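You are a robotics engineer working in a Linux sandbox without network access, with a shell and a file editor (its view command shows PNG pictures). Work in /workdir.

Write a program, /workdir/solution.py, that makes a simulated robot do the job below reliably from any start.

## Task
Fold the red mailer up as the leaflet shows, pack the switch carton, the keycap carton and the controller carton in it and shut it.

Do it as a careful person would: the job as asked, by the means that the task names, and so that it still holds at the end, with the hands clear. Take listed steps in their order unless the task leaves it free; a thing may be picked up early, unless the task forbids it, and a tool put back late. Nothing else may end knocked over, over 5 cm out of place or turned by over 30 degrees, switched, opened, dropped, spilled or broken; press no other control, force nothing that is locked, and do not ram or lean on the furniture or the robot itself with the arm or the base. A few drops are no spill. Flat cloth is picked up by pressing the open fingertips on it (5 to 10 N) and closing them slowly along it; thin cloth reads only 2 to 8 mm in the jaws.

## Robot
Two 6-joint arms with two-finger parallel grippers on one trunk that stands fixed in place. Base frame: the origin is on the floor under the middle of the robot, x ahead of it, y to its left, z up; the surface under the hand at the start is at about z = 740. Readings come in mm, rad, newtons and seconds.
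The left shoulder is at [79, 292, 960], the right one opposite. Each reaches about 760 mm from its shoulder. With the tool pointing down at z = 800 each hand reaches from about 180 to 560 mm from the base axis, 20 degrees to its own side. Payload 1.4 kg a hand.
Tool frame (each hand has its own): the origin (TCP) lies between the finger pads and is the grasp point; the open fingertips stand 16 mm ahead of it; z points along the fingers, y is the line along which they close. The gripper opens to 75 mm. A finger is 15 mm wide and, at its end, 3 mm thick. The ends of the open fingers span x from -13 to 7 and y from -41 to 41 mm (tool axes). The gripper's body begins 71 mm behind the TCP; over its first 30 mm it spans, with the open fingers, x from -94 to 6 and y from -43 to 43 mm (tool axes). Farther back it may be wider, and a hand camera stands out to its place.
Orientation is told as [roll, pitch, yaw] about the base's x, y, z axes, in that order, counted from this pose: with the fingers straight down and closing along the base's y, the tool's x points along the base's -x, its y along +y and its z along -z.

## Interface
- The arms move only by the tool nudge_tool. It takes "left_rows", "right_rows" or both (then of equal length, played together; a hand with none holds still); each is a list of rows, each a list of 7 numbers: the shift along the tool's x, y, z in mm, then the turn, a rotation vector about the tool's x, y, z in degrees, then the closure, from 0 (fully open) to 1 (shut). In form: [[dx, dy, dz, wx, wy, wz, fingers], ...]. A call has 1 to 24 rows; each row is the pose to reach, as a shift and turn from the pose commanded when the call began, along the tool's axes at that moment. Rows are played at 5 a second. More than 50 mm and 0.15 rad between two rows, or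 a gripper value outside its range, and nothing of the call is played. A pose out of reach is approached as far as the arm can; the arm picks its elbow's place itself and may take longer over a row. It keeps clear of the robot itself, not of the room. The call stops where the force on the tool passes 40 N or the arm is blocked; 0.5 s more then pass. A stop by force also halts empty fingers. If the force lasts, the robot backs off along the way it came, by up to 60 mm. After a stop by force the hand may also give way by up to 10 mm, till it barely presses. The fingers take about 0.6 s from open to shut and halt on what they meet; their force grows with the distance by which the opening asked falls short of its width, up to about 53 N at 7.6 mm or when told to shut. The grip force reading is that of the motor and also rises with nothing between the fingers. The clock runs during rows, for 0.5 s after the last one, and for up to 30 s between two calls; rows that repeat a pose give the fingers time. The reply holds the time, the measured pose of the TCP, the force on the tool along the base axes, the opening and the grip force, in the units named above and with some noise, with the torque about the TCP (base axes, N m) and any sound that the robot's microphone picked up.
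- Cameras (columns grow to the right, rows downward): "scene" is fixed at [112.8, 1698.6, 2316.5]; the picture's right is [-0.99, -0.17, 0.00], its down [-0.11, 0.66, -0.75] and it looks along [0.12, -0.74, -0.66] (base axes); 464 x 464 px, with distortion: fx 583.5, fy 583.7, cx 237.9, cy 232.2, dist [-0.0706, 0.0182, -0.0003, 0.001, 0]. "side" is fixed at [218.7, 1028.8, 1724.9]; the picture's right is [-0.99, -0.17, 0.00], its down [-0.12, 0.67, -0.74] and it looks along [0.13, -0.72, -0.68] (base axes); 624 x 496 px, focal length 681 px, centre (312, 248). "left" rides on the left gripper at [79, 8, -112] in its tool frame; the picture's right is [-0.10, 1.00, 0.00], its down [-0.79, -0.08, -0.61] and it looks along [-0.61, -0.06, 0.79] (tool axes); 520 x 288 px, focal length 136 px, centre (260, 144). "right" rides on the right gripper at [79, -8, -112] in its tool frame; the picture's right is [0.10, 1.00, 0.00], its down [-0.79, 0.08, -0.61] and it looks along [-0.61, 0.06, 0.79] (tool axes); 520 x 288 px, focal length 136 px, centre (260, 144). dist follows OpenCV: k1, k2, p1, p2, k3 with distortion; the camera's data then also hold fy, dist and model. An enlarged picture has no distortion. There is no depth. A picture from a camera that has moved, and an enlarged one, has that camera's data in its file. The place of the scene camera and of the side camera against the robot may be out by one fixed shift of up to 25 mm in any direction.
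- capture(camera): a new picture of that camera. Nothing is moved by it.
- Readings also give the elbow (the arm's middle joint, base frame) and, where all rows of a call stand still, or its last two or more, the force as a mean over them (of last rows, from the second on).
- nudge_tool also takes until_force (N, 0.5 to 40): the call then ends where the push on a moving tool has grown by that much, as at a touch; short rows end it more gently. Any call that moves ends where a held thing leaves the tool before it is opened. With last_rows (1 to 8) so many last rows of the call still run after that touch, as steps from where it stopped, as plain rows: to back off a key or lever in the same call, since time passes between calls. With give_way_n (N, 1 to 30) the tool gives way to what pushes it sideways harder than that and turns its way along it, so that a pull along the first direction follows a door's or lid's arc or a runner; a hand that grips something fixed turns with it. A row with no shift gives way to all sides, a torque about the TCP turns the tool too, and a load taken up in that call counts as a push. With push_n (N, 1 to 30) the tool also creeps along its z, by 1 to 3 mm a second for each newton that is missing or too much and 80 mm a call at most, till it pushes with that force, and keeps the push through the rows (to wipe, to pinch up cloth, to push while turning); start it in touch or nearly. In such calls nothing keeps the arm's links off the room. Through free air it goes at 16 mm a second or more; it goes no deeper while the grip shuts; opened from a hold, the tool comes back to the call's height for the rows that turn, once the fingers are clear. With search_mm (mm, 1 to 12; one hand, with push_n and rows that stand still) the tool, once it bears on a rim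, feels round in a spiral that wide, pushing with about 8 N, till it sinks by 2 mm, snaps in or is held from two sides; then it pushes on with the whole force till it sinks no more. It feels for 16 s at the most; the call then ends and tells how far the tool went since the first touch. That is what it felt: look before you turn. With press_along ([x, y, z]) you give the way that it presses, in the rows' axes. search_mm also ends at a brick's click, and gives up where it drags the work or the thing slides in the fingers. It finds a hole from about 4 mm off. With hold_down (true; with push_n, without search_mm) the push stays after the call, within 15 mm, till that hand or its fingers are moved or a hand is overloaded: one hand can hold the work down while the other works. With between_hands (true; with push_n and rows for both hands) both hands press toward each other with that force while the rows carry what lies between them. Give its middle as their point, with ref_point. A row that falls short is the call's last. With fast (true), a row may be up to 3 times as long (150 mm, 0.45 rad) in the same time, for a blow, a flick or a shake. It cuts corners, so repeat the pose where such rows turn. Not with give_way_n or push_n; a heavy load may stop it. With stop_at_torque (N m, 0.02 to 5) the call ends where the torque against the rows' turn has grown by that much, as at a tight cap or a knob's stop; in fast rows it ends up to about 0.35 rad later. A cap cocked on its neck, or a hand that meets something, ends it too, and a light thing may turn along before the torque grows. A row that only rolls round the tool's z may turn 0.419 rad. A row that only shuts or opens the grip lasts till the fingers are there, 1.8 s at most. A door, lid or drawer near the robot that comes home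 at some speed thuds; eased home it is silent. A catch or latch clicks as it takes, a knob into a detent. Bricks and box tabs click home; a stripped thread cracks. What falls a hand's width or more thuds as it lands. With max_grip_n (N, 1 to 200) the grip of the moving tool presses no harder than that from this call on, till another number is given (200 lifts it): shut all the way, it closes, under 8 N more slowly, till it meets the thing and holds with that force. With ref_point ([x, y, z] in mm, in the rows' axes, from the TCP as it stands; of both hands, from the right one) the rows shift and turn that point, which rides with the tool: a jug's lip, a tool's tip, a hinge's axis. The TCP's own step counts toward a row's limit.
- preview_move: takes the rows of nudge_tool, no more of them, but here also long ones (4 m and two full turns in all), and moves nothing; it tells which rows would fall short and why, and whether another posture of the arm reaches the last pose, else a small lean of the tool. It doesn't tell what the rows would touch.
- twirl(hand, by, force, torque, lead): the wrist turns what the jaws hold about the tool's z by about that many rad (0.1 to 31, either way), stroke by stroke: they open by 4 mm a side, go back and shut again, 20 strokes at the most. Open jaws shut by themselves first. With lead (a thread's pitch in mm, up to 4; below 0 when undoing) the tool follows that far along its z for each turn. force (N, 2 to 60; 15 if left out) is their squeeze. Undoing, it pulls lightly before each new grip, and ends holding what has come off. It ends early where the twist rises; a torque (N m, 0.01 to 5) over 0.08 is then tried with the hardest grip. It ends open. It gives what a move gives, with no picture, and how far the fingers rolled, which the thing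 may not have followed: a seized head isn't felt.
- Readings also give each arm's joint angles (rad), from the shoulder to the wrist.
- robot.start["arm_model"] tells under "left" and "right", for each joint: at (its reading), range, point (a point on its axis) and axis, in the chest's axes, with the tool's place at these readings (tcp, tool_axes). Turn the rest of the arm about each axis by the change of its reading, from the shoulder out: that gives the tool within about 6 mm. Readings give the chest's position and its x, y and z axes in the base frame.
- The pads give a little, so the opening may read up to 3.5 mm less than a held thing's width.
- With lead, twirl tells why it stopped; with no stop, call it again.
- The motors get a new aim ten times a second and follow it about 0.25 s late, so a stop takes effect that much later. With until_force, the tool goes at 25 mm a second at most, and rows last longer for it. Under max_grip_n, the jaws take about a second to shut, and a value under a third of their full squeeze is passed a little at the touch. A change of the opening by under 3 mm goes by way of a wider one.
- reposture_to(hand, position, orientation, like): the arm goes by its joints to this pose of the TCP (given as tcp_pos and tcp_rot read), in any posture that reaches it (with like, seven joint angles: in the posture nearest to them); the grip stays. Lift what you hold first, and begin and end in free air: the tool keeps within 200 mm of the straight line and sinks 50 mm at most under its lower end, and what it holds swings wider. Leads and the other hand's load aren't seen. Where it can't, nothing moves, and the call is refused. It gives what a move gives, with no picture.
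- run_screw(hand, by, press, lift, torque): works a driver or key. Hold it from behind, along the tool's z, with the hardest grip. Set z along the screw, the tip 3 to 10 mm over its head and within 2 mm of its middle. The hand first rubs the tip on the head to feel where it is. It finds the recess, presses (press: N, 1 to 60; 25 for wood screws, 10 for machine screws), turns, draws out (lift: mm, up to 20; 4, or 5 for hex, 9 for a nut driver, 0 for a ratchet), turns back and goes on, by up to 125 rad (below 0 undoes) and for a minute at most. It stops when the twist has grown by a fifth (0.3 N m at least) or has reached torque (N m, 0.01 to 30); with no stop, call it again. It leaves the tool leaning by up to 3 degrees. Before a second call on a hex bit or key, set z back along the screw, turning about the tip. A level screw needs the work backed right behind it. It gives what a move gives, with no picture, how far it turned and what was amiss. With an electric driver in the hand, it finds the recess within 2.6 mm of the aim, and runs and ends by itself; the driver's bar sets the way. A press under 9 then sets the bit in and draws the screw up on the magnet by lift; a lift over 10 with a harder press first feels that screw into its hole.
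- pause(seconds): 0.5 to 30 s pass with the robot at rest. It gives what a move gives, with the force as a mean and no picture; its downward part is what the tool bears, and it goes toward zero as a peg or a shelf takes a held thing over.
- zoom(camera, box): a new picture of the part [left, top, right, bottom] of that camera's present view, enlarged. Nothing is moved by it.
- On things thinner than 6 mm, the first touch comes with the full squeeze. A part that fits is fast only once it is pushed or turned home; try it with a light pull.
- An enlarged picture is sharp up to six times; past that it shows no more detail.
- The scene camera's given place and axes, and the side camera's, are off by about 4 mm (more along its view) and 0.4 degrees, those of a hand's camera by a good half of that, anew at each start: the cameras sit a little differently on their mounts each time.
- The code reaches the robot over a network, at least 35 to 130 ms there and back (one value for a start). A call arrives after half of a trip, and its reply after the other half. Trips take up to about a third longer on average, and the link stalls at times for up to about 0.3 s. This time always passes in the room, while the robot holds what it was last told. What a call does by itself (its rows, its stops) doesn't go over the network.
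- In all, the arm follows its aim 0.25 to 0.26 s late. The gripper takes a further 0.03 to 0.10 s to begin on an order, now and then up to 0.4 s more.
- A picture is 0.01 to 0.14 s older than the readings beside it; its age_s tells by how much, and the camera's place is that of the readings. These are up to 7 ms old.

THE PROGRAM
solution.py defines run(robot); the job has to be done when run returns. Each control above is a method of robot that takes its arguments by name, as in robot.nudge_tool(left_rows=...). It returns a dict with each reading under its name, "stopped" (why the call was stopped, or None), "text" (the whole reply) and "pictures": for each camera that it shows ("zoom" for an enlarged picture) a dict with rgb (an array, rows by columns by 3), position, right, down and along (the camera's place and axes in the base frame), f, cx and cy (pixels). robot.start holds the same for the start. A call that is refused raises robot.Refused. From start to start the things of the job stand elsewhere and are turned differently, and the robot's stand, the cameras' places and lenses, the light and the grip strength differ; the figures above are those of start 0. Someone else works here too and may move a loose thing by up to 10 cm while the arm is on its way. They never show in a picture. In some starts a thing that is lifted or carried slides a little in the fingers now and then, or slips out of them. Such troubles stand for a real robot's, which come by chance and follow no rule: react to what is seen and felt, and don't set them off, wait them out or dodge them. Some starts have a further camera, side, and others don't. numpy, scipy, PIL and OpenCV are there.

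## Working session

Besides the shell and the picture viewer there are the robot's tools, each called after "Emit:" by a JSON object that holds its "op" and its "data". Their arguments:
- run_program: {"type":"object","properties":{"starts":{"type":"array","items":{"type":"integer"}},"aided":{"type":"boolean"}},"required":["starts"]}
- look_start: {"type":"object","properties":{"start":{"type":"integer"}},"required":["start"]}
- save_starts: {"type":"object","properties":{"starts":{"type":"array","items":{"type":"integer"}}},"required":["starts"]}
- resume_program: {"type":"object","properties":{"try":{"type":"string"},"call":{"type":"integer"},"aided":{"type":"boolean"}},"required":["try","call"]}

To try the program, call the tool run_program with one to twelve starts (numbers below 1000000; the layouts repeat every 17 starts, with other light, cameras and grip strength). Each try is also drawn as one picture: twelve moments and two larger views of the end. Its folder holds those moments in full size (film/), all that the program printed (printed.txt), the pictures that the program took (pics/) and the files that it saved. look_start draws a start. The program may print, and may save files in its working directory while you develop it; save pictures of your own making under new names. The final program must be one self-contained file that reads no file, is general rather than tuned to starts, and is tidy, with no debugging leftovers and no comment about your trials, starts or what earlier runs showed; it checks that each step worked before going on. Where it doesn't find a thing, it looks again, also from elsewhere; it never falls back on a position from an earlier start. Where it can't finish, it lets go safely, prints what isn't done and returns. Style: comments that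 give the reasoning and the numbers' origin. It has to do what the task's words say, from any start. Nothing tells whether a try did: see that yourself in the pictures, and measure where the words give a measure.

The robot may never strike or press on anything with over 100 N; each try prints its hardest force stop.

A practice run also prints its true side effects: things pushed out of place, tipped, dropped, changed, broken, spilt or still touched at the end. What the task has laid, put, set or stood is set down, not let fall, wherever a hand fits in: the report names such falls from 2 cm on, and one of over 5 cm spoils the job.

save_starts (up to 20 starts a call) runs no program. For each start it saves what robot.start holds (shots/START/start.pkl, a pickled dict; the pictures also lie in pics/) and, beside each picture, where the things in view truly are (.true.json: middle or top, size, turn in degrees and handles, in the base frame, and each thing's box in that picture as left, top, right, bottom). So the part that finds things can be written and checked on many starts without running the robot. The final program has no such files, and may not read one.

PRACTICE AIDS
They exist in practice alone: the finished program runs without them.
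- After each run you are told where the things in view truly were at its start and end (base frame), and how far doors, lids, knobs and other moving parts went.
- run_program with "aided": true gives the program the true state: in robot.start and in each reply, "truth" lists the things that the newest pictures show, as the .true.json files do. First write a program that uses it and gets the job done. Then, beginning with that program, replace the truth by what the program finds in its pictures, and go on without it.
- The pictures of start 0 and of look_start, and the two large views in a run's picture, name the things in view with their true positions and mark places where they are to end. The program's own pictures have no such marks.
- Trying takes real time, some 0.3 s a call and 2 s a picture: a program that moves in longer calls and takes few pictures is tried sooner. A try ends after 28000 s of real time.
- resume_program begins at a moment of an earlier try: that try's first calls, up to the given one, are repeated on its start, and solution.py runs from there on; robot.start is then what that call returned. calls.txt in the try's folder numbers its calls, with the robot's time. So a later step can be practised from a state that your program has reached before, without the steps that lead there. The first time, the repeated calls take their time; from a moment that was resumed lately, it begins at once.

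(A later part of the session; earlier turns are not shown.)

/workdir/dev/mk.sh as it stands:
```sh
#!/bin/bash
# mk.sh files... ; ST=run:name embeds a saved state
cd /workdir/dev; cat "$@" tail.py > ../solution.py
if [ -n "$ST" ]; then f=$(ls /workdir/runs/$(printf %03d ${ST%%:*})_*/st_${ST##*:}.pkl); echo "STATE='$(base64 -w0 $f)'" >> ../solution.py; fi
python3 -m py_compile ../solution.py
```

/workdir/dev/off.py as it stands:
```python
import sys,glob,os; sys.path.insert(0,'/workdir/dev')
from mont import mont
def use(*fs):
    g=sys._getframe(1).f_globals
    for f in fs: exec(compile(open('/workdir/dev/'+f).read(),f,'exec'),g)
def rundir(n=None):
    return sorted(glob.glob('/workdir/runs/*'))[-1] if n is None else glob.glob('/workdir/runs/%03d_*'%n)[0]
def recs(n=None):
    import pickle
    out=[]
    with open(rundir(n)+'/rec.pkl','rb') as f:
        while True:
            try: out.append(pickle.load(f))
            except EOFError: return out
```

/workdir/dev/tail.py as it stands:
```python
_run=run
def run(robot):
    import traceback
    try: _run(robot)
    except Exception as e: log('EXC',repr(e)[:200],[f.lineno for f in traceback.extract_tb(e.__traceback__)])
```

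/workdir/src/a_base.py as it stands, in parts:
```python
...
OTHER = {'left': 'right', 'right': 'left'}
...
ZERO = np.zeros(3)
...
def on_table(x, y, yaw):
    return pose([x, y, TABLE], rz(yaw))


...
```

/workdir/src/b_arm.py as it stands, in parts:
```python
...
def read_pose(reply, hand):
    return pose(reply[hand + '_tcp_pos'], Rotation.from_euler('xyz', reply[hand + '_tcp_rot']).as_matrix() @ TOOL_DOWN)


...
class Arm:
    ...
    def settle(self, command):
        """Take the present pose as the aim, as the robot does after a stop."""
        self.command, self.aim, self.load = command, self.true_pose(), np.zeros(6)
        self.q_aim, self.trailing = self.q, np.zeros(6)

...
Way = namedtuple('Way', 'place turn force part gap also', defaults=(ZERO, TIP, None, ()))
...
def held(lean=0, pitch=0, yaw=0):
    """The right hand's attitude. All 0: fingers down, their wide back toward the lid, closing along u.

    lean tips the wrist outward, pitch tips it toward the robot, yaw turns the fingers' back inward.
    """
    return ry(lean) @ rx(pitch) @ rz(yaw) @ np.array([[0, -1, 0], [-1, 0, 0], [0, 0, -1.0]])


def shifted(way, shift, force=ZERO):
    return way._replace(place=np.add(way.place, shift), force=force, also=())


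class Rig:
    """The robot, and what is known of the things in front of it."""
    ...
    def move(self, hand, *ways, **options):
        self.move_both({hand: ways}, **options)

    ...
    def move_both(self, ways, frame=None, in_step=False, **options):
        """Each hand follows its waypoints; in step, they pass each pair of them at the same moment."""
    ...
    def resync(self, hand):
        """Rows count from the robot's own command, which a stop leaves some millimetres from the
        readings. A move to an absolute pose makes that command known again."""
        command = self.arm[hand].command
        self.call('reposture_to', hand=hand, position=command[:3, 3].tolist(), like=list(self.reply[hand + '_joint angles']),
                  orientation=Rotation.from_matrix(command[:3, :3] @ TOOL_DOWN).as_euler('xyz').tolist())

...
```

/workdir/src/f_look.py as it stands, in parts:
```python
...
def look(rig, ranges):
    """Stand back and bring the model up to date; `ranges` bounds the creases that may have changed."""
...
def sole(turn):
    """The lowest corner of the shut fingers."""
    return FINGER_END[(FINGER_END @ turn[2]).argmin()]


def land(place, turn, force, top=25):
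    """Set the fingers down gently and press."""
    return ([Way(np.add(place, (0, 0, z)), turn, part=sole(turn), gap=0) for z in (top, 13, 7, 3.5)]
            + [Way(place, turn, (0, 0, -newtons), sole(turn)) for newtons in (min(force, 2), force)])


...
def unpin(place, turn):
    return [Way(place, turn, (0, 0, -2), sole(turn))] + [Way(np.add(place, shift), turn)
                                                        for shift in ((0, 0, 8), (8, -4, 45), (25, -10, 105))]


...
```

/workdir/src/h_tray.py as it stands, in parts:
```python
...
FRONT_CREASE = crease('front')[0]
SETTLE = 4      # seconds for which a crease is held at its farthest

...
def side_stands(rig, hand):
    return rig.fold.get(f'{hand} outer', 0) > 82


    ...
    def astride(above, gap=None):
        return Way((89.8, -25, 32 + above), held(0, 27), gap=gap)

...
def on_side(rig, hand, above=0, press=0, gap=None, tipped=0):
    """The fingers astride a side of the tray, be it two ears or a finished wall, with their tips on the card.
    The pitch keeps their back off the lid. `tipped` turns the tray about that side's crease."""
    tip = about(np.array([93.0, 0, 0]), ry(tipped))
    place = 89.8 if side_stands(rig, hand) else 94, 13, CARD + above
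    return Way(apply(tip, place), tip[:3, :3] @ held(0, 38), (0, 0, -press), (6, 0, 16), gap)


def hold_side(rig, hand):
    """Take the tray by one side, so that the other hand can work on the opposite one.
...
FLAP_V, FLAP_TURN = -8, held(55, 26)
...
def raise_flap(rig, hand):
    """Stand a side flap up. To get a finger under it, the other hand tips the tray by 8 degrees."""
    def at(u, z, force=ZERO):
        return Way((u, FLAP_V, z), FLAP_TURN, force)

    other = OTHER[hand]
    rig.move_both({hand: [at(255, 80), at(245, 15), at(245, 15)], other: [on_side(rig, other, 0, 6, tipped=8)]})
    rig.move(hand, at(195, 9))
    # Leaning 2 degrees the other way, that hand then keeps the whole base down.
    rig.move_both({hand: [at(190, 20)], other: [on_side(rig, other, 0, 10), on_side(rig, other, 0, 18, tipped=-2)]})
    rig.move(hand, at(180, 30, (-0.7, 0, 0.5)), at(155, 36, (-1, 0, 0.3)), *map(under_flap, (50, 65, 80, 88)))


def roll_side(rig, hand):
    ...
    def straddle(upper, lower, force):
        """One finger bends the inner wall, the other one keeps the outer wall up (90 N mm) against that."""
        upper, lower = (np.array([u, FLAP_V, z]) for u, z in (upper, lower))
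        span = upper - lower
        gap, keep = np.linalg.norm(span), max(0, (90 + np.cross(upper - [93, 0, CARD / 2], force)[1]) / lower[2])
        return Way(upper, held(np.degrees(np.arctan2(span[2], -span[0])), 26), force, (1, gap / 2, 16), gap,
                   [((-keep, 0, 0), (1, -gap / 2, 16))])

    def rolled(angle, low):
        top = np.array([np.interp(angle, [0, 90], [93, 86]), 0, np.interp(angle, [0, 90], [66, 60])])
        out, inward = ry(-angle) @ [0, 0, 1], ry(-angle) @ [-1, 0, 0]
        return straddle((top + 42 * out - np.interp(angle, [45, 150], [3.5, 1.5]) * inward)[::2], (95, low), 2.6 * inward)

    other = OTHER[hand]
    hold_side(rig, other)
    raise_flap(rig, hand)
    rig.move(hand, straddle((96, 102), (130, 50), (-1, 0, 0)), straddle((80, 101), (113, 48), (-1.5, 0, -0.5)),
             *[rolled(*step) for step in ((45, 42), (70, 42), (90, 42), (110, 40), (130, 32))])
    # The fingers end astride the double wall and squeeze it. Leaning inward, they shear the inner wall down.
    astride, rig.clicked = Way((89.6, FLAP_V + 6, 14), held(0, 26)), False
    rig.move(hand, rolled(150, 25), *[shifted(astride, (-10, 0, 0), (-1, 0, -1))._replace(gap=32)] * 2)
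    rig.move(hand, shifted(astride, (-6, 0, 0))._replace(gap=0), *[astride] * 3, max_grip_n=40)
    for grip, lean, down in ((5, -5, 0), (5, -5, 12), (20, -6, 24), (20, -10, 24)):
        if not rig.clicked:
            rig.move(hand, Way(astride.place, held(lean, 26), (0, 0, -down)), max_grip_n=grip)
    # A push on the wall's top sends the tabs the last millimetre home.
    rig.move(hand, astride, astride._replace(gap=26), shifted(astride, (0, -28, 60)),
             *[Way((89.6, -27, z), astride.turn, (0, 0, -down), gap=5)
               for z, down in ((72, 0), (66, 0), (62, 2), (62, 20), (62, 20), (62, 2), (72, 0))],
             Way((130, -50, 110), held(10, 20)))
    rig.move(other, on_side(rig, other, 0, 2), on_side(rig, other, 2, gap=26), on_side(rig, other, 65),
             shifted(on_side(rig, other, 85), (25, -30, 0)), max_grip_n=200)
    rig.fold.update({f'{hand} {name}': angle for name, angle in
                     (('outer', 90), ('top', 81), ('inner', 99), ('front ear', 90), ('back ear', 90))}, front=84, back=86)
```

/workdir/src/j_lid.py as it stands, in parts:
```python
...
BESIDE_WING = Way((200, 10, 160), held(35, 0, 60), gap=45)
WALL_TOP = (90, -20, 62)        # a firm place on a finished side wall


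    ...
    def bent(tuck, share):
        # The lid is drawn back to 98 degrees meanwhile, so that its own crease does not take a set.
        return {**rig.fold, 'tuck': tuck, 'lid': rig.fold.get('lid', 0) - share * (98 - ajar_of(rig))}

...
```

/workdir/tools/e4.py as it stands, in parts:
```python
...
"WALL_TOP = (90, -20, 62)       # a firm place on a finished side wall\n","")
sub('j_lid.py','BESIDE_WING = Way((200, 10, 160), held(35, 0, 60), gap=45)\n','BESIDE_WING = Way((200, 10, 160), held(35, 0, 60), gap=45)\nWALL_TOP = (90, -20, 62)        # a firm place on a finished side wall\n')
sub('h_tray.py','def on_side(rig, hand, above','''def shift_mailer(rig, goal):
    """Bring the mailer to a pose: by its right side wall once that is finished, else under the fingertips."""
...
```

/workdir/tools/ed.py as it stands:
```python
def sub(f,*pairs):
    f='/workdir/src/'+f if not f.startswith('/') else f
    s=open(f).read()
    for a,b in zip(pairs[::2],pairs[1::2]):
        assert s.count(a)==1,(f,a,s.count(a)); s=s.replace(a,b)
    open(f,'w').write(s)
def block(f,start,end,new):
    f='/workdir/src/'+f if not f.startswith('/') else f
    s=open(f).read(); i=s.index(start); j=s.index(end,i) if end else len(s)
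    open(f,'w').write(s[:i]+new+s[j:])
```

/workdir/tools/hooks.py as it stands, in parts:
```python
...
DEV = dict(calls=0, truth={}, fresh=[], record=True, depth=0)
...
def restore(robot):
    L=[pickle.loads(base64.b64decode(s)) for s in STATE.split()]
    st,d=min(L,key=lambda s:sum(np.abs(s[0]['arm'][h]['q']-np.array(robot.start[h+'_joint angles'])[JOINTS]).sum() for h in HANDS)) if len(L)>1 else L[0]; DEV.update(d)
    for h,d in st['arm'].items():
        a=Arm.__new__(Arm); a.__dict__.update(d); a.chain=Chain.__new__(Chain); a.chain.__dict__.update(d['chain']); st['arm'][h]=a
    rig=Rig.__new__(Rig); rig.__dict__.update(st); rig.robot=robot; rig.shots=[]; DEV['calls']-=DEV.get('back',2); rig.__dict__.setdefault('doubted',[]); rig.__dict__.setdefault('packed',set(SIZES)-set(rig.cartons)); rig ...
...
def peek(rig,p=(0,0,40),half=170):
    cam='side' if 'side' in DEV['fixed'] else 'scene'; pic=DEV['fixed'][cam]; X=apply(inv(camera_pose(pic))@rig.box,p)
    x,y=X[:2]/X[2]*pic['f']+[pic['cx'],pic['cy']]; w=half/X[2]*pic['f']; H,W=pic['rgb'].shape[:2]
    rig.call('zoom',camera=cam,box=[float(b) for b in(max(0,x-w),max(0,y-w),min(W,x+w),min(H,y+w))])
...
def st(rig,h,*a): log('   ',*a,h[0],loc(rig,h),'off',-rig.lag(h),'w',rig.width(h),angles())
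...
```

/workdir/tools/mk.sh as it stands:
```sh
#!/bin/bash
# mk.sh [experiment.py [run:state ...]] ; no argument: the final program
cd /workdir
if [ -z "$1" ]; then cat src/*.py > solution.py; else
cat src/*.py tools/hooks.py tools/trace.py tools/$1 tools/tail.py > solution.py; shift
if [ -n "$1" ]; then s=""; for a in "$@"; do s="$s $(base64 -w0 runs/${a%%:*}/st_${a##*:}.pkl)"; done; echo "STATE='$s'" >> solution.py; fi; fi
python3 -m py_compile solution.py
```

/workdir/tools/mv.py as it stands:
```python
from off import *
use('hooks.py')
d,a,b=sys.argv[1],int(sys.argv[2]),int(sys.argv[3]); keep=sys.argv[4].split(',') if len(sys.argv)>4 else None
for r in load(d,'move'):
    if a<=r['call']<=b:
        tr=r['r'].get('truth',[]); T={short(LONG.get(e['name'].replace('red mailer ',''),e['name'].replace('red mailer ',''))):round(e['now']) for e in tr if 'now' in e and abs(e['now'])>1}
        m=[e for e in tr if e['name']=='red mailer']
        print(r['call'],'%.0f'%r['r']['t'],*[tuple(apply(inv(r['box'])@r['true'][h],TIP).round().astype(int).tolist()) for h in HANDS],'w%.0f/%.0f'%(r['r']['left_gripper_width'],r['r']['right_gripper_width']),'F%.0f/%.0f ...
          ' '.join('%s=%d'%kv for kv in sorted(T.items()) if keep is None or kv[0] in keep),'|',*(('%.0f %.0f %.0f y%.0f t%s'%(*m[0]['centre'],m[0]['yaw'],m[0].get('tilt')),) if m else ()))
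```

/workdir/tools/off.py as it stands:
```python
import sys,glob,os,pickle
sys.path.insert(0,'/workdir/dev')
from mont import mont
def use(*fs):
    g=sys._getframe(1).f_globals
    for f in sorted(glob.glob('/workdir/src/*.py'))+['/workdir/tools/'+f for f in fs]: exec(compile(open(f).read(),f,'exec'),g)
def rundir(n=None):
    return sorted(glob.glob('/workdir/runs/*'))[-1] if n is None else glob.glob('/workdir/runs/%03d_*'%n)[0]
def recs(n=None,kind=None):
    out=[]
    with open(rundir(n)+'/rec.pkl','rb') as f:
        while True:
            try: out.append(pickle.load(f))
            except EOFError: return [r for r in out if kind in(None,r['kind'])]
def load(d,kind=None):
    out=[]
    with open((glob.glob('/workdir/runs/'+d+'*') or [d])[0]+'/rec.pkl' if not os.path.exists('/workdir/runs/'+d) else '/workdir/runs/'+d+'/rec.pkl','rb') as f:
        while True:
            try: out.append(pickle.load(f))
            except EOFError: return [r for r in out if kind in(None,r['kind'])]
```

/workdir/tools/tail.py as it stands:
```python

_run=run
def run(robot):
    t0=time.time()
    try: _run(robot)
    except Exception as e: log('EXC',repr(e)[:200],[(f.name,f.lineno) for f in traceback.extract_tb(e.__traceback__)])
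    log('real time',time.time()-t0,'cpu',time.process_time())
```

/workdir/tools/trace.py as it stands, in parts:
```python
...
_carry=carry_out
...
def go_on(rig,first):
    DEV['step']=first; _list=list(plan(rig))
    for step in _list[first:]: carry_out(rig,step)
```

```bash
cd /workdir; grep -h "^look" runs/087_start{2,18,24,31,32}/log.txt | grep -o " [lr]o=[0-9/?]* [lr]t=[0-9/?-]* [lr]i=[0-9/?-]*" | tr '\n' ';'; echo; python3 tools/mv.py 087_start24 213 220 ro,rt,ri,rfe,rbe,lfe,lbe,front,back;  python3 tools/mv.py 087_start24 239 300 ro,rt,ri,rfe,rbe,lfe,lbe,front,back
```

```text
 ro=89/90 rt=74/89 ri=98/90; lo=49/51 lt=100/49 li=-2/59; lo=50/51 lt=5/28 li=93/68; lo=50/51 lt=5/30 li=94/69; lo=51/51 lt=9/29 li=90/69; ro=89/90 rt=77/88 ri=4/91; lo=49/51 lt=97/46 li=-0/60; lo=89/90 lt=99/86 li=0/94; ro=49/50 rt=98/49 ri=3/56; ro=48/51 rt=88/26 ri=2/67; ro=47/50 rt=85/26 ri=6/67; ro=88/90 rt=64/92 ri=101/87; lo=50/51 lt=101/41 li=-0/64; lo=50/51 lt=4/31 li=92/65; lo=51/51 lt=11/31 li=85/65; lo=50/51 lt=4/31 li=92/65;
213 430 (-95, 11, 4) (70, -7, 35) w2/42 F19/2 front=84 lbe=90 lfe=90 rbe=90 rfe=90 ri=36 ro=90 rt=92 | 423 -3 741 y-91 t0
214 432 (-95, 11, 4) (75, -1, 17) w2/32 F19/3 front=84 lbe=90 lfe=90 rbe=90 rfe=90 ri=61 ro=90 rt=93 | 423 -3 741 y-91 t0
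215 433 (-95, 10, 3) (87, -1, 16) w2/9 F19/1 front=84 lbe=90 lfe=90 rbe=90 rfe=89 ri=103 ro=90 rt=77 | 423 -3 741 y-91 t0
216 435 (-95, 10, 3) (86, -1, 16) w2/9 F20/-2 front=84 lbe=90 lfe=90 rbe=90 rfe=90 ri=101 ro=90 rt=79 | 423 -3 742 y-91 t0
217 436 (-95, 10, 3) (87, -2, 12) w2/10 F18/11 front=84 lbe=90 lfe=90 rbe=90 rfe=90 ri=101 ro=90 rt=80 | 423 -3 741 y-91 t0
218 442 (-45, 9, 10) (128, -49, 110) w2/6 F1/-2 lbe=88 lfe=86 rbe=84 rfe=87 ri=57 ro=51 rt=49 | 411 -53 755 y-93 t8
219 444 (-48, 8, 9) (128, -49, 110) w2/36 F0/-0 lbe=88 lfe=86 rbe=84 rfe=87 ri=56 ro=51 rt=49 | 411 -52 754 y-93 t7
220 445 (-48, 8, 9) (142, -77, 185) w2/36 F0/-1 back=87 front=84 lbe=87 lfe=86 ri=56 rt=49 | 411 -52 753 y-93 t7
240 478 (-97, 10, 3) (235, -12, 151) w30/0 F19/-1 back=77 front=84 lbe=80 lfe=86 ri=56 rt=49 | 414 -13 741 y-92 t0
241 484 (-98, 10, 3) (50, -66, 44) w30/0 F20/0 back=77 front=84 lbe=80 lfe=86 rfe=88 ri=56 ro=50 rt=49 | 414 -13 741 y-92 t0
242 489 (-97, 10, 3) (93, 63, 121) w30/0 F20/0 back=88 lbe=80 lfe=86 rbe=84 ri=56 rt=49 | 414 -13 741 y-92 t0
243 491 (-96, 11, 4) (93, 63, 121) w2/0 F18/0 back=88 lbe=90 lfe=90 rbe=84 ri=56 rt=49 | 414 -10 741 y-92 t0
244 495 (-95, 11, 4) (175, 35, 151) w2/0 F19/-0 back=88 front=84 lbe=90 lfe=90 ri=56 rt=49 | 414 -10 741 y-92 t0
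245 499 (-96, 15, 7) (245, -8, 15) w2/0 F6/-0 back=88 front=84 lbe=90 lfe=89 ro=49 rt=49 | 414 -9 752 y-92 t7
246 500 (-96, 15, 7) (194, -10, 9) w2/0 F8/0 back=88 front=84 lbe=90 lfe=89 rfe=88 ro=49 rt=49 | 414 -9 752 y-92 t7
247 502 (-95, 11, 3) (190, -9, 19) w2/0 F21/-1 back=88 front=84 lbe=90 lfe=90 ri=56 ro=49 rt=49 | 414 -10 741 y-92 t0
248 504 (-94, 11, 3) (98, -10, 43) w2/0 F19/1 lbe=90 lfe=90 rbe=89 rfe=88 ri=56 ro=84 rt=49 | 415 -10 741 y-92 t0
249 509 (-94, 11, 3) (68, -13, 43) w2/45 F20/7 front=89 lbe=90 lfe=90 rbe=99 rfe=122 ri=107 ro=91 rt=13 | 415 -10 741 y-92 t0
250 510 (-94, 11, 3) (70, -11, 41) w2/41 F20/20 front=89 lbe=90 lfe=90 rbe=113 rfe=114 ri=126 ro=91 rt=-4 | 415 -9 741 y-92 t0
251 512 (-93, 19, 9) (83, -7, 24) w2/15 F1/0 front=87 lbe=91 lfe=91 rbe=90 rfe=90 ri=118 ro=90 rt=54 | 417 -9 742 y-93 t1
252 514 (-91, 18, 9) (80, -6, 26) w2/45 F2/2 front=86 lbe=91 lfe=91 rbe=89 rfe=89 ri=99 ro=87 rt=49 | 416 -10 742 y-93 t1
253 515 (-91, 17, 8) (82, -42, 98) w2/45 F2/-1 back=88 lbe=91 lfe=91 rfe=88 ri=67 ro=52 rt=26 | 415 -11 742 y-93 t1
254 517 (-93, 16, 8) (82, -42, 98) w32/45 F1/-0 back=80 lbe=80 lfe=86 rfe=88 ri=67 ro=51 rt=26 | 416 -18 741 y-93 t0
255 518 (-92, -37, 68) (82, -42, 98) w32/45 F-1/-0 front=84 lbe=80 lfe=86 rbe=82 rfe=88 ri=67 ro=51 rt=26 | 416 -18 741 y-93 t0
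256 520 (-240, -23, 149) (82, -42, 98) w32/45 F0/-1 back=80 front=84 rbe=82 rfe=88 ri=67 ro=51 rt=26 | 416 -18 741 y-93 t0
258 523 (-240, -23, 153) (239, -16, 149) w32/45 F1/-0 lfe=86 rbe=82 rfe=88 ri=67 ro=51 rt=26 | 416 -18 741 y-93 t0
260 526 (-240, -24, 152) (241, -15, 153) w0/0 F-0/-1 lfe=86 rbe=82 rfe=88 ri=67 ro=51 rt=26 | 416 -18 741 y-93 t0
263 529 (-201, 85, 81) (199, 91, 79) w0/0 F0/0 lbe=80 rbe=82 rfe=88 ri=67 ro=51 rt=26 | 416 -18 741 y-93 t0
266 532 (-240, -23, 150) (241, -13, 151) w0/0 F-1/-0 lfe=86 rbe=82 rfe=88 ri=67 ro=51 rt=26 | 416 -18 741 y-93 t0
267 538 (-95, 10, 3) (236, -13, 151) w30/0 F19/-1 back=80 front=84 lbe=80 lfe=86 ri=67 rt=26 | 416 -18 741 y-93 t0
268 544 (-95, 11, 4) (50, -67, 42) w30/0 F19/-0 back=80 front=84 lbe=80 lfe=86 rfe=88 ri=67 ro=51 rt=26 | 416 -18 741 y-93 t0
269 548 (-95, 11, 4) (94, 64, 121) w30/0 F19/-0 back=89 lbe=80 lfe=86 rbe=85 ri=67 rt=26 | 416 -18 741 y-93 t0
270 550 (-89, 21, 11) (93, 64, 121) w5/0 F0/0 back=87 lbe=89 lfe=88 rbe=84 ri=67 | 417 -19 741 y-96 t0
271 552 (-93, 16, 8) (93, 64, 121) w35/0 F1/-0 back=86 lbe=80 lfe=86 rbe=83 ri=67 | 416 -19 741 y-96 t0
272 553 (-93, -38, 68) (93, 64, 121) w35/0 F0/0 front=84 lbe=80 lfe=86 rbe=83 ri=67 rt=26 | 416 -19 741 y-96 t0
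273 554 (-94, -39, 68) (93, 64, 121) w35/0 F-0/0 front=84 lbe=80 lfe=86 rbe=83 ri=67 rt=26 | 415 -19 741 y-96 t0
274 556 (-94, -39, 68) (164, 67, 160) w35/0 F-1/-1 back=81 front=84 lbe=80 lfe=86 ri=67 rt=26 | 415 -19 741 y-96 t0
275 558 (-241, -26, 148) (164, 67, 160) w35/0 F0/0 rbe=82 rfe=88 ri=67 ro=50 rt=26 | 415 -19 741 y-96 t0
277 563 (-240, -26, 152) (240, -14, 151) w35/0 F0/-0 lfe=86 rbe=82 rfe=88 ri=67 ro=50 rt=26 | 415 -19 741 y-96 t0
279 566 (-240, -26, 153) (240, -14, 150) w0/0 F0/0 lfe=86 rbe=82 rfe=88 ri=67 ro=50 rt=26 | 415 -19 741 y-96 t0
282 568 (-201, 84, 80) (197, 93, 81) w0/0 F-0/-0 lbe=80 lfe=86 rbe=82 ri=67 ro=50 rt=26 | 415 -19 741 y-96 t0
285 571 (-239, -27, 150) (239, -12, 149) w0/0 F0/0 lfe=86 rbe=82 rfe=88 ri=67 ro=50 rt=26 | 415 -19 741 y-96 t0
286 577 (-96, 9, 3) (241, 4, 149) w30/0 F22/1 back=81 front=84 lbe=80 lfe=86 ri=67 rt=26 | 415 -19 741 y-96 t0
287 583 (-96, 9, 3) (50, -76, 39) w30/0 F20/-0 back=81 front=84 lbe=80 lfe=86 rfe=88 ri=67 ro=50 | 415 -19 741 y-96 t0
288 587 (-97, 9, 3) (93, 65, 120) w30/0 F19/0 back=89 lbe=80 lfe=86 rbe=85 ri=67 rt=26 | 415 -19 741 y-96 t0
289 590 (-95, 10, 3) (93, 65, 120) w3/0 F20/-0 back=89 lbe=88 lfe=88 rbe=85 ri=66 rt=26 | 416 -17 741 y-96 t0
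290 594 (-95, 10, 3) (176, 37, 151) w3/0 F20/-1 back=89 front=84 lbe=88 lfe=88 ri=66 rt=26 | 417 -17 741 y-96 t0
291 598 (-95, 14, 7) (245, -10, 14) w2/0 F6/1 back=88 front=84 lbe=88 lfe=87 ro=49 rt=26 | 417 -17 753 y-95 t7
292 600 (-95, 14, 7) (195, -11, 8) w2/0 F6/1 back=88 front=84 lbe=88 lfe=87 rfe=88 ro=49 rt=26 | 417 -17 753 y-95 t7
293 601 (-93, 9, 3) (190, -9, 21) w3/0 F21/-0 back=89 front=84 lbe=88 lfe=88 ri=66 ro=49 rt=26 | 418 -17 741 y-95 t0
294 603 (-94, 10, 3) (96, -11, 44) w2/0 F19/1 lbe=88 lfe=88 rbe=89 rfe=89 ri=66 ro=90 rt=26 | 418 -17 741 y-95 t0
295 608 (-95, 11, 3) (68, -14, 39) w2/50 F19/5 front=89 lbe=88 lfe=88 rbe=90 rfe=121 ri=125 ro=90 rt=-9 | 418 -17 741 y-95 t0
296 610 (-94, 11, 3) (70, -10, 37) w2/48 F21/18 front=89 lbe=88 lfe=88 rbe=94 rfe=115 ri=129 ro=90 rt=-10 | 419 -17 741 y-95 t0
297 612 (-91, 19, 10) (83, -9, 16) w2/22 F1/-0 front=88 lbe=91 lfe=91 rbe=90 rfe=90 ri=125 ro=90 rt=39 | 422 -17 743 y-96 t1
298 619 (-91, 17, 9) (79, -7, 19) w2/52 F2/-0 front=86 lbe=90 lfe=90 rbe=89 rfe=89 ri=103 ro=86 rt=39 | 421 -17 742 y-96 t1
299 621 (-63, 15, 16) (94, -34, 79) w3/54 F5/-7 front=86 lbe=90 lfe=93 rbe=88 rfe=88 ri=111 ro=78 rt=6 | 404 -45 765 y-102 t9
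300 623 (-65, 11, 15) (92, -43, 81) w33/54 F-1/-2 back=85 front=85 lbe=80 lfe=86 rbe=87 rfe=88 ri=110 ro=74 rt=9 | 393 -39 764 y-100 t11
```

```bash
cd /workdir/tools; cat > e_tmp.py <<'E'
from ed import *
block('h_tray.py',"    other = OTHER[hand]\n    hold_side(rig, other)","    # The fingers end astride",'''    if rig.fold.get(f'{hand} top', 0) + rig.fold.get(f'{hand} inner', 0) < 50:
        over = straddle((96, 102), (130, 50), (-1, 0, 0)), straddle((80, 101), (113, 48), (-1.5, 0, -0.5)), rolled(45, 42)
    else:       # A flap that has sprung open again is still bent: if it sank back, its end would drop outside the ears.
        over = [straddle(*fingers, ZERO) for fingers in (((98, 58), (99, 56.5)), ((89, 71), (98, 55)), ((70, 80), (96, 46)))]
    other = OTHER[hand]
    hold_side(rig, other)
    raise_flap(rig, hand)
    rig.move(hand, *over, *[rolled(*step) for step in ((70, 42), (90, 42), (110, 40), (130, 32))])
''')
block('h_tray.py',"    # A push on the wall's top","    rig.move(other, on_side(rig, other, 0, 2)",'''    rig.move(hand, astride, astride._replace(gap=26), shifted(astride, (0, -28, 66)))
    if rig.clicked:     # The tabs take before they are quite home: a push on the wall's top does the last millimetre.
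        rig.move(hand, *land(WALL_TOP, held(20, 26), 20, 18), Way(WALL_TOP, held(20, 26), (0, 0, -20), sole(held(20, 26))),
                 *unpin(WALL_TOP, held(20, 26))[:2])
    rig.move(hand, Way((130, -50, 110), held(10, 20), gap=0))
''')
sub('h_tray.py',"SETTLE = 4 ","WALL_TOP = (90, -25, 62)        # a firm place on a finished side wall\nSETTLE = 4 ")
sub('j_lid.py',"WALL_TOP = (90, -20, 62)        # a firm place on a finished side wall\n","")
E
python3 e_tmp.py; cat > x6.py <<'E'
_play=Rig.play
def play(s,paths,**o):
    try: _play(s,paths,**o)
    finally:
        if DEV.get('tag') in DEV.get('watch',()):
            if DEV.get('peek'): peek(s,(0,10,50),150)
            for h in paths: st(s,h,DEV['calls'])
Rig.play=play
def rejoin(robot):
    rig=restore(robot)
    for h,a in rig.arm.items(): a.settle(read_pose(robot.start,h)); a.gap=0; rig.resync(h)
    return rig
def run(robot):
    _carry.__defaults__=(2,)
    rig=rejoin(robot); DEV['until']=11; DEV['watch']=('roll_side',)
    rig.box=on_table(425,0,-90); h='left' if side_stands(rig,'right') else 'right'
    rig.fold.update({h+' outer':50,h+' top':40,h+' inner':60}); look(rig,{h+' outer':(0,104),h+' top':(0,104),h+' inner':(0,104)})
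    go_on(rig,DEV['step'])
E
cd ..; tools/mk.sh x6.py 087_start31:10
```

```text
(no output)
```

Emit:
{"op": "resume_program", "data": {"try": "087_start31", "call": 233, "aided": true}}

```text
start 31: the program ran to its end; ended at 675 s after 121 calls; force stops 0; side effects: none; picture: runs/088_start31/film.png
truly, at the start (base frame, mm): red mailer middle [320.0, -44.0, 741.0], turned -111.0 degrees; switch carton middle [536.0, 284.0, 749.0], turned 168.0 degrees; red mailer inside top [324.0, -45.0, 743.0], turned -111.0 degrees; keycap carton middle [541.0, -280.0, 748.0], turned -1.0 degrees; controller carton middle [357.0, -327.0, 748.0], turned -106.0 degrees; red mailer right lid wing middle [432.0, -198.0, 741.0], turned to 0.0 degrees (shut 90.0, open 0.0); red mailer right back ear middle [353.0, -177.0, 741.0], turned to 0.0 degrees (shut 90.0, open 0.0); red mailer right wall top middle [264.0, -188.0, 741.0], turned to -0.0 degrees (shut 90.0, open 0.0); red mailer right inner wall middle [253.0, -217.0, 741.0], turned to -0.0 degrees (shut 90.0, open 0.0); red mailer right outer wall middle [276.0, -158.0, 741.0], turned to -0.0 degrees (shut 90.0, open 0.0); red mailer lid middle [469.0, -102.0, 741.0], turned to -0.0 degrees (shut 90.0, open 0.0); red mailer left front ear middle [288.0, 90.0, 741.0], turned to -0.0 degrees (shut 90.0, open 0.0); red mailer back wall middle [396.0, -73.0, 741.0], turned to -0.0 degrees (shut 90.0, open 0.0); red mailer front wall middle [246.0, -15.0, 741.0], turned to 0.0 degrees (shut 90.0, open 0.0); red mailer left outer wall middle [365.0, 70.0, 741.0], turned to -0.0 degrees (shut 90.0, open 0.0); red mailer tuck flap middle [539.0, -129.0, 741.0], turned to -0.0 degrees (shut 90.0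, open 0.0)
truly, at the end (base frame, mm): red mailer middle [452.0, -2.0, 742.0], turned -85.0 degrees; switch carton middle [479.0, 377.0, 749.0], turned 180.0 degrees; red mailer inside top [456.0, -1.0, 743.0], turned -85.0 degrees; keycap carton middle [479.0, -372.0, 748.0], turned 0.0 degrees; controller carton middle [369.0, -372.0, 748.0], turned -180.0 degrees; red mailer right wall top middle [463.0, -133.0, 788.0], turned to 50.7 degrees (shut 90.0, open 0.0); red mailer left inner wall middle [435.0, 184.0, 742.0], turned to 0.1 degrees (shut 90.0, open 0.0); red mailer right inner wall middle [461.0, -106.0, 800.0], turned to 62.7 degrees (shut 90.0, open 0.0); red mailer left wall top middle [438.0, 152.0, 742.0], turned to -0.1 degrees (shut 90.0, open 0.0); red mailer left lid wing middle [529.0, 109.0, 844.0], turned to 0.0 degrees (shut 90.0, open 0.0); red mailer right front ear middle [419.0, -95.0, 776.0], turned to 88.7 degrees (shut 90.0, open 0.0); red mailer right outer wall middle [462.0, -114.0, 763.0], turned to 47.8 degrees (shut 90.0, open 0.0); red mailer left front ear middle [403.0, 86.0, 775.0], turned to 84.1 degrees (shut 90.0, open 0.0); red mailer left outer wall middle [441.0, 120.0, 742.0], turned to 0.0 degrees (shut 90.0, open 0.0); red mailer right lid wing middle [546.0, -97.0, 844.0], turned to 2.9 degrees (shut 90.0, open 0.0); red mailer left back ear middle [483.0, 95.0, 775.0], turned to 80.5 degrees (shut 90.0, open 0.0)
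truly, parts that move: red mailer right lid wing turns from 90 (shut) to 0 (open) degrees: 0 at the start, 0 to 17 on the way, 2.9 at the end; red mailer right back ear turns from 90 (shut) to 0 (open) degrees: 0 at the start, -6.9 to 141.3 on the way, 77 at the end; red mailer right wall top turns from 90 (shut) to 0 (open) degrees: -0 at the start, -0.2 to 91.8 on the way, 50.7 at the end; red mailer right inner wall turns from 90 (shut) to 0 (open) degrees: -0 at the start, -0 to 113.3 on the way, 62.7 at the end; red mailer right outer wall turns from 90 (shut) to 0 (open) degrees: -0 at the start, -0 to 90.4 on the way, 47.8 at the end; red mailer lid turns from 90 (shut) to 0 (open) degrees: -0 at the start, -2 to 1.9 on the way, 0 at the end; red mailer left front ear turns from 90 (shut) to 0 (open) degrees: -0 at the start, -10.4 to 150.9 on the way, 84.1 at the end; red mailer back wall turns from 90 (shut) to 0 (open) degrees: -0 at the start, -0 to 89.3 on the way, 71.3 at the end
While trying to roll the left side wall: stopped in row 15 (right hand): the arm was blocked (hand on something outside); the commanded pose is now the measured one
```

```bash
cd /workdir; grep "= st" runs/087_start31/log.txt | tr '\n' ';'; cat > tools/x6.py <<'E'
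_play=Rig.play
def play(s,paths,**o):
    if DEV.get('tag')=='roll_side' and DEV['n'] in DEV['spoil'] and o.get('max_grip_n') in (5,20): return
    try: _play(s,paths,**o)
    finally:
        if DEV.get('tag') in DEV.get('watch',()):
            if DEV.get('peek'): peek(s,(0,10,50),150)
            for h in paths: st(s,h,DEV['calls'])
Rig.play=play
_roll=roll_side
def roll_side(rig,h):
    DEV['n']=DEV.get('n',0)+1; _roll(rig,h)
def run(robot):
    rig=restore(robot); DEV['until']=11; DEV['watch']=('roll_side',); DEV['spoil']=(1,3)
    go_on(rig,DEV['step'])
E
tools/mk.sh x6.py 087_start31:9
```

```text
   = st 1 call 47;   = st 2 call 58;   = st 3 call 69;   = st 4 call 90;   = st 5 call 114;   = st 6 call 132;   = st 7 call 144;   = st 8 call 161;   = st 9 call 178;   = st 10 call 201;
```

Emit:
{"op": "resume_program", "data": {"try": "087_start31", "call": 178, "aided": true}}

```text
start 31: the program ran to its end; ended at 609 s after 121 calls; force stops 2, the hardest at 44 N; side effects: none; picture: runs/089_start31/film.png
truly, at the start (base frame, mm): red mailer middle [320.0, -44.0, 741.0], turned -111.0 degrees; switch carton middle [536.0, 284.0, 749.0], turned 168.0 degrees; red mailer inside top [324.0, -45.0, 743.0], turned -111.0 degrees; keycap carton middle [541.0, -280.0, 748.0], turned -1.0 degrees; controller carton middle [357.0, -327.0, 748.0], turned -106.0 degrees; red mailer right lid wing middle [432.0, -198.0, 741.0], turned to 0.0 degrees (shut 90.0, open 0.0); red mailer right back ear middle [353.0, -177.0, 741.0], turned to 0.0 degrees (shut 90.0, open 0.0); red mailer right wall top middle [264.0, -188.0, 741.0], turned to -0.0 degrees (shut 90.0, open 0.0); red mailer right inner wall middle [253.0, -217.0, 741.0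], turned to -0.0 degrees (shut 90.0, open 0.0); red mailer right outer wall middle [276.0, -158.0, 741.0], turned to -0.0 degrees (shut 90.0, open 0.0); red mailer lid middle [469.0, -102.0, 741.0], turned to -0.0 degrees (shut 90.0, open 0.0); red mailer left front ear middle [288.0, 90.0, 741.0], turned to -0.0 degrees (shut 90.0, open 0.0); red mailer back wall middle [396.0, -73.0, 741.0], turned to -0.0 degrees (shut 90.0, open 0.0); red mailer front wall middle [246.0, -15.0, 741.0], turned to 0.0 degrees (shut 90.0, open 0.0); red mailer left outer wall middle [365.0, 70.0, 741.0], turned to -0.0 degrees (shut 90.0, open 0.0); red mailer tuck flap middle [539.0, -129.0, 741.0], turned to -0.0 degrees (shut 90.0, open 0.0)
truly, at the end (base frame, mm): red mailer middle [443.0, -1.0, 741.0], turned -85.0 degrees; switch carton middle [479.0, 377.0, 749.0], turned 180.0 degrees; red mailer inside top [447.0, -1.0, 743.0], turned -85.0 degrees; keycap carton middle [479.0, -372.0, 748.0], turned 0.0 degrees; controller carton middle [369.0, -372.0, 748.0], turned -180.0 degrees; red mailer right wall top middle [453.0, -131.0, 790.0], turned to 17.4 degrees (shut 90.0, open 0.0); red mailer right inner wall middle [452.0, -110.0, 811.0], turned to 73.2 degrees (shut 90.0, open 0.0); red mailer left inner wall middle [428.0, 185.0, 742.0], turned to 0.1 degrees (shut 90.0, open 0.0); red mailer left lid wing middle [505.0, 107.0, 848.0], turned to 0.0 degrees (shut 90.0, open 0.0); red mailer left wall top middle [431.0, 154.0, 742.0], turned to 0.0 degrees (shut 90.0, open 0.0); red mailer right lid wing middle [522.0, -98.0, 848.0], turned to -1.1 degrees (shut 90.0, open 0.0); red mailer right outer wall middle [452.0, -112.0, 764.0], turned to 51.4 degrees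 (shut 90.0, open 0.0); red mailer right front ear middle [415.0, -94.0, 773.0], turned to 87.4 degrees (shut 90.0, open 0.0); red mailer left front ear middle [401.0, 87.0, 773.0], turned to 87.1 degrees (shut 90.0, open 0.0); red mailer left outer wall middle [433.0, 121.0, 742.0], turned to 0.2 degrees (shut 90.0, open 0.0); red mailer left back ear middle [470.0, 95.0, 772.0], turned to 81.1 degrees (shut 90.0, open 0.0)
truly, parts that move: red mailer right lid wing turns from 90 (shut) to 0 (open) degrees: 0 at the start, -1.2 to 17 on the way, -1.1 at the end; red mailer right back ear turns from 90 (shut) to 0 (open) degrees: 0 at the start, -6.9 to 141.3 on the way, 81.3 at the end; red mailer right wall top turns from 90 (shut) to 0 (open) degrees: -0 at the start, -11 to 91.8 on the way, 17.4 at the end; red mailer right inner wall turns from 90 (shut) to 0 (open) degrees: -0 at the start, -0 to 125.6 on the way, 73.2 at the end; red mailer right outer wall turns from 90 (shut) to 0 (open) degrees: -0 at the start, -0 to 91.3 on the way, 51.4 at the end; red mailer lid turns from 90 (shut) to 0 (open) degrees: -0 at the start, -2 to 1.5 on the way, -0.8 at the end; red mailer left front ear turns from 90 (shut) to 0 (open) degrees: -0 at the start, -10.4 to 150.9 on the way, 87.1 at the end; red mailer back wall turns from 90 (shut) to 0 (open) degrees: -0 at the start, -0 to 89.9 on the way, 80.4 at the end
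While trying to roll the right side wall: stopped in row 3 (right hand): the force on the tool passed its limit at 40 N (the readings are from after the stop); the commanded pose is now the measured one
While trying to roll the right side wall: stopped in row 5 (right hand): the held thing left the tool; the commanded pose is now the measured one
While trying to roll the right side wall: stopped in row 1 (right hand): the force on the tool passed its limit at 44 N (the readings are from after the stop); the commanded pose is now the measured one
```

```bash
cd /workdir; sed 's/ | .*//; s/ b\(ack\)\?=[0-9]*//; s/ [lr]w=[-0-9]*//g; s/ lid=[-0-9]*//; s/ tuck=[-0-9]*//; s/\.[0-9]//g' runs/089_start31/log.txt | cut -c1-150
```

```text
    177 l [97, 9, 2] off [3, -7, -4] w 29 front=78 lbe=81 lfe=87
    179 r [92, 60, 119] off [0, -2, -2] w 0 front=84 lbe=81 lfe=87 rbe=81
    180 l [95, 9, 2] off [1, -7, -3] w 2 front=83 lbe=89 lfe=89 rbe=81
    181 r [175, 36, 149] off [1, 1, -0] w 0 front=83 lbe=89 lfe=89
    182 r [243, -9, 13] off [-1, -1, -1] w 0 front=83 lbe=89 lfe=88 lo=7
    182 l [95, 13, 6] off [0, -3, 0] w 2 front=83 lbe=89 lfe=88 lo=7
    183 r [193, -9, 8] off [-1, -1, -0] w 0 front=83 lbe=89 lfe=88 lo=7
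    184 r [191, -9, 18] off [1, -1, -1] w 0 front=83 lbe=90 lfe=89 ri=6 ro=12 rt=7
    184 l [93, 9, 3] off [-0, -7, -2] w 2 front=83 lbe=90 lfe=89 ri=6 ro=12 rt=7
    185 r [100, -10, 41] off [2, -2, -4] w 0 lbe=90 lfe=90 rbe=88 rfe=89 ri=2 ro=76 rt=3
    186 r [69, -8, 34] off [-4, -0, 1] w 42 front=84 lbe=90 lfe=90 rbe=90 rfe=90 ri=39 ro=90 rt=90
    187 r [75, -1, 17] off [-3, 0, 3] w 30 front=84 lbe=90 lfe=90 rbe=90 rfe=90 ri=63 ro=90 rt=92
    188 r [86, -1, 16] off [-2, 0, 2] w 8 front=84 lbe=90 lfe=90 rbe=90 rfe=90 ri=109 ro=90 rt=71
    189 r [90, -29, 79] off [0, 0, -0] w 25 lbe=90 lfe=90 rbe=90 rfe=90 ri=109 ro=90 rt=69
    190 r [129, -50, 109] off [-0, -0, -0] w 0 front=84 lbe=90 lfe=90 rfe=90 rt=69
    191 l [118, -14, 90] off [-0, -1, -1] w 26 lbe=81 lfe=87 rfe=87 ri=62 ro=51 rt=50
roll_side right c191 t392 
look  c198 t399 [012] @434 3 -91 err -3 -2 0
    199 l [95, 9, 2] off [1, -7, -4] w 30 front=84 lbe=81 lfe=87 ri=62 rt=50
    201 r [92, 63, 120] off [0, -1, -0] w 0 lbe=81 lfe=87 rbe=85 ri=62 rt=50
    202 l [95, 11, 2] off [1, -6, -3] w 2 lbe=90 lfe=90 rbe=84 ri=62 rt=49
    203 r [176, 34, 149] off [2, -0, -0] w 0 front=83 lbe=90 lfe=90 ri=62 rt=49
    204 r [243, -9, 14] off [-1, -1, -0] w 0 front=83 lbe=90 lfe=89 lo=7 ro=49 rt=49
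    204 l [95, 14, 5] off [0, -2, -0] w 2 front=83 lbe=90 lfe=89 lo=7 ro=49 rt=49
    205 r [194, -9, 8] off [-0, -1, -0] w 0 front=83 lbe=90 lfe=89 lo=7 rfe=87 ro=49 rt=49
    206 r [190, -9, 19] off [0, -1, -0] w 0 front=83 lbe=90 lfe=90 lo=1 ri=62 ro=49 rt=49
    206 l [93, 10, 2] off [-0, -6, -3] w 2 front=83 lbe=90 lfe=90 lo=1 ri=62 ro=49 rt=49
    207 r [97, -12, 43] off [-1, -4, -2] w 0 lbe=90 lfe=90 lo=1 rbe=89 rfe=88 ri=62 ro=85 rt=49
    208 r [68, -14, 44] off [-5, -6, 10] w 45 front=91 lbe=90 lfe=90 lo=1 rbe=94 rfe=131 ri=104 ro=90 rt=13
    209 r [69, -11, 42] off [-9, -9, 28] w 43 front=91 lbe=90 lfe=90 lo=1 rbe=117 rfe=128 ri=111 ro=91 rt=7
    210 r [73, -10, 42] off [-16, -8, 28] w 39 front=90 lbe=90 lfe=90 lo=1 rbe=111 rfe=120 ri=121 ro=91
    211 r [73, -10, 42] off [-16, -8, 28] w 41 front=92 lbe=90 lfe=90 lo=1 rbe=110 rfe=121 ri=108 ro=91 rt=16
  !! call 212 stopped in row 3 (right hand): the force on the tool passed its limit at 40 N (the readings are from after the stop); the commanded pose
    212 r [80, -18, 9] off [-0, -0, -0] w 39 front=86 lbe=90 lfe=90 rbe=89 rfe=89 ri=100 ro=87 rt=48
XX roll_side right call 212 Trouble('stopped in row 3 (right hand): the force on the tool passed its limit at 40 N (the readings are from after the st
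withdraw  c220 t454 
look  c227 t462 [022] @439 -1 -89 err -3 -1 -0
    228 l [97, 11, 2] off [3, -5, -3] w 30 front=84 lbe=81 lfe=87 ri=67 rt=30
    230 r [91, 62, 120] off [-0, -2, -0] w 0 lbe=81 lfe=87 rbe=86 ri=67 rt=30
    231 l [95, 10, 1] off [1, -6, -4] w 2 lbe=89 lfe=88 rbe=85 ri=67 rt=29
    232 r [175, 35, 148] off [1, 0, -1] w 0 front=83 lbe=89 lfe=88 ri=67 rt=29
    233 r [244, -9, 14] off [-0, -1, -0] w 0 front=83 lbe=89 lfe=88 lo=7 ro=50 rt=29
    233 l [95, 14, 5] off [0, -2, -0] w 2 front=83 lbe=89 lfe=88 lo=7 ro=50 rt=29
    234 r [194, -9, 8] off [-0, -1, -0] w 0 front=83 lbe=89 lfe=88 lo=7 rfe=88 ro=50 rt=29
    235 r [189, -9, 18] off [-0, -1, -1] w 0 front=83 lbe=90 lfe=89 ri=67 ro=50 rt=29
    235 l [93, 10, 2] off [-0, -6, -3] w 2 front=83 lbe=90 lfe=89 ri=67 ro=50 rt=29
    236 r [97, -11, 43] off [-0, -3, -2] w 0 lbe=90 lfe=89 rbe=89 rfe=89 ri=67 ro=86 rt=29
    237 r [69, -14, 42] off [-4, -6, 9] w 45 front=88 lbe=90 lfe=90 rbe=97 rfe=121 ri=113 ro=91 rt=6
    238 r [71, -10, 40] off [-8, -8, 26] w 41 front=88 lbe=90 lfe=89 rbe=113 rfe=114 ri=126 ro=91 rt=-4
  !! call 239 stopped in row 5 (right hand): the held thing left the tool; the commanded pose is now the measured one ['stopped in row 5 (right hand):
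    239 r [85, -4, 26] off [-0, -0, -0] w 12 front=85 lbe=91 lfe=91 rbe=90 rfe=90 ri=122 ro=90 rt=53
XX roll_side right call 239 Trouble('stopped in row 5 (right hand): the held thing left the tool; the commanded pose is now the measured one')
withdraw  c247 t516 
look  c254 t524 [023] @442 -5 -89 err -3 -1 -0
shift_mailer  c257 t534 
look  c260 t536 [026] @436 -2 -87 err -2 -1 -0
shift_mailer  c263 t543 
look  c266 t545 [027] @435 0 -87 err -2 -1 -0
    267 l [96, 10, 2] off [2, -6, -3] w 30 front=84 lbe=81 lfe=87 ri=71 rt=25
    269 r [92, 61, 120] off [0, -1, -0] w 0 lbe=81 lfe=87 rbe=86 ri=71 rt=25
    270 l [95, 11, 2] off [1, -5, -3] w 2 lbe=91 lfe=90 rbe=86 ri=71 rt=25
    271 r [174, 33, 148] off [0, -1, -1] w 0 front=83 lbe=91 lfe=90 ri=71 rt=25
    272 r [244, -9, 13] off [-0, -1, -1] w 0 front=83 lbe=90 lfe=90 lo=7 ro=50 rt=25
    272 l [95, 14, 6] off [0, -2, 0] w 2 front=83 lbe=90 lfe=90 lo=7 ro=50 rt=25
    273 r [194, -8, 8] off [-0, -0, -0] w 0 front=83 lbe=90 lfe=90 lo=7 rfe=88 ro=50 rt=25
    274 r [189, -9, 19] off [-0, -1, -0] w 0 front=83 lbe=90 lfe=90 lo=1 ri=71 ro=50 rt=25
    274 l [94, 10, 2] off [0, -6, -3] w 2 front=83 lbe=90 lfe=90 lo=1 ri=71 ro=50 rt=25
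    275 r [97, -12, 42] off [-1, -4, -3] w 0 lbe=90 lfe=90 lo=1 rbe=89 rfe=88 ri=71 ro=84 rt=25
    276 r [65, -14, 39] off [-8, -6, 5] w 51 front=92 lbe=90 lfe=90 lo=1 rbe=90 rfe=132 ri=125 ro=90 rt=-11
    277 r [66, -9, 36] off [-13, -7, 22] w 50 front=92 lbe=90 lfe=90 lo=1 rbe=90 rfe=130 ri=124 ro=90 rt=-9
    278 r [69, -8, 37] off [-20, -6, 23] w 50 front=91 lbe=90 lfe=90 lo=1 rbe=89 rfe=122 ri=126 ro=89 rt=-8
    279 r [69, -8, 37] off [-20, -6, 23] w 50 front=92 lbe=90 lfe=90 lo=1 rbe=89 rfe=123 ri=117 ro=89 rt=2
    280 r [69, -9, 34] off [-20, -7, 20] w 51 front=92 lbe=90 lfe=90 lo=1 rbe=89 rfe=122 ri=117 ro=89 rt=3
    281 r [72, -15, 23] off [-17, -13, 9] w 49 front=92 lbe=90 lfe=90 lo=1 rbe=90 rfe=117 ri=124 ro=90 rt=-1
  !! call 282 stopped in row 1 (right hand): the force on the tool passed its limit at 44 N (the readings are from after the stop); the commanded pose
    282 r [74, -17, 7] off [-0, -0, -0] w 38 front=84 lbe=90 lfe=90 rbe=91 rfe=91 ri=118 ro=90 rt=27
XX roll_side right call 282 Trouble('stopped in row 1 (right hand): the force on the tool passed its limit at 44 N (the readings are from after the st
withdraw  c290 t600 
look  c297 t609 [022] @440 -3 -85 err -3 -2 -0
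EXC Trouble('could not roll the right side wall') [('run', 1771), ('run', 1766), ('go_on', 1751), ('carry_out', 1744), ('carry_out', 1559)]
real time 3238 cpu 222
```

```bash
cd /workdir/tools; cat > e_tmp.py <<'E'
from ed import *
block('h_tray.py',"    if rig.fold.get(f'{hand} top', 0) + rig","    # The fingers end astride",'''    other, under = OTHER[hand], [Way((u, FLAP_V, z), FLAP_TURN, force) for u, z, force in ((180, 30, (-0.7, 0, 0.5)), (155, 36, (-1, 0, 0.3)))]
    hold_side(rig, other)
    get_under_flap(rig, hand)
    if rig.fold.get(f'{hand} top', 0) + rig.fold.get(f'{hand} inner', 0) < 50:
        rig.move(hand, *under, *map(under_flap, (50, 65, 80, 88)))
        rig.move(hand, straddle((96, 102), (130, 50), (-1, 0, 0)), straddle((80, 101), (113, 48), (-1.5, 0, -0.5)),
                 *[rolled(*step) for step in ((45, 42), (70, 42), (90, 42), (110, 40), (130, 32))])
    else:
        # A flap that has sprung open is still bent. Its end is left alone till it is well past the ears.
        rig.move(hand, *[straddle(*fingers, ZERO) for fingers in (((140, 84), (165, 32)), ((102, 88), (127, 33)), ((88, 91), (112, 39)),
                                                                  ((72, 88), (95, 42)), ((66, 84), (94, 42)))])
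        rig.move(hand, *[rolled(*step) for step in ((70, 42), (90, 42), (110, 40), (130, 32))])
''')
block('h_tray.py',"def raise_flap","def roll_side",'''def get_under_flap(rig, hand):
    """Bring a finger under a side flap, for which the other hand tips the tray by 8 degrees."""
    def at(u, z):
        return Way((u, FLAP_V, z), FLAP_TURN)

    other = OTHER[hand]
    rig.move_both({hand: [at(255, 80), at(245, 15), at(245, 15)], other: [on_side(rig, other, 0, 6, tipped=8)]})
    rig.move(hand, at(195, 9))
    # Leaning 2 degrees the other way, that hand then keeps the whole base down.
    rig.move_both({hand: [at(190, 20)], other: [on_side(rig, other, 0, 10), on_side(rig, other, 0, 18, tipped=-2)]})


''')
block('h_tray.py',"    if rig.clicked:     # The tabs","    rig.move(other, on_side(rig, other, 0, 2)",'''    # The tabs take before they are quite home: a push on the wall's top does the last millimetre.
    top = WALL_TOP, held(20, 26)
    rig.move(hand, *land(*top, 20, 18), Way(*top, (0, 0, -20), sole(top[1])), *unpin(*top)[:2], Way((130, -50, 110), held(10, 20)))
''')
E
python3 e_tmp.py; cd ..; tools/mk.sh x6.py 087_start31:9
```

```text
(no output)
```

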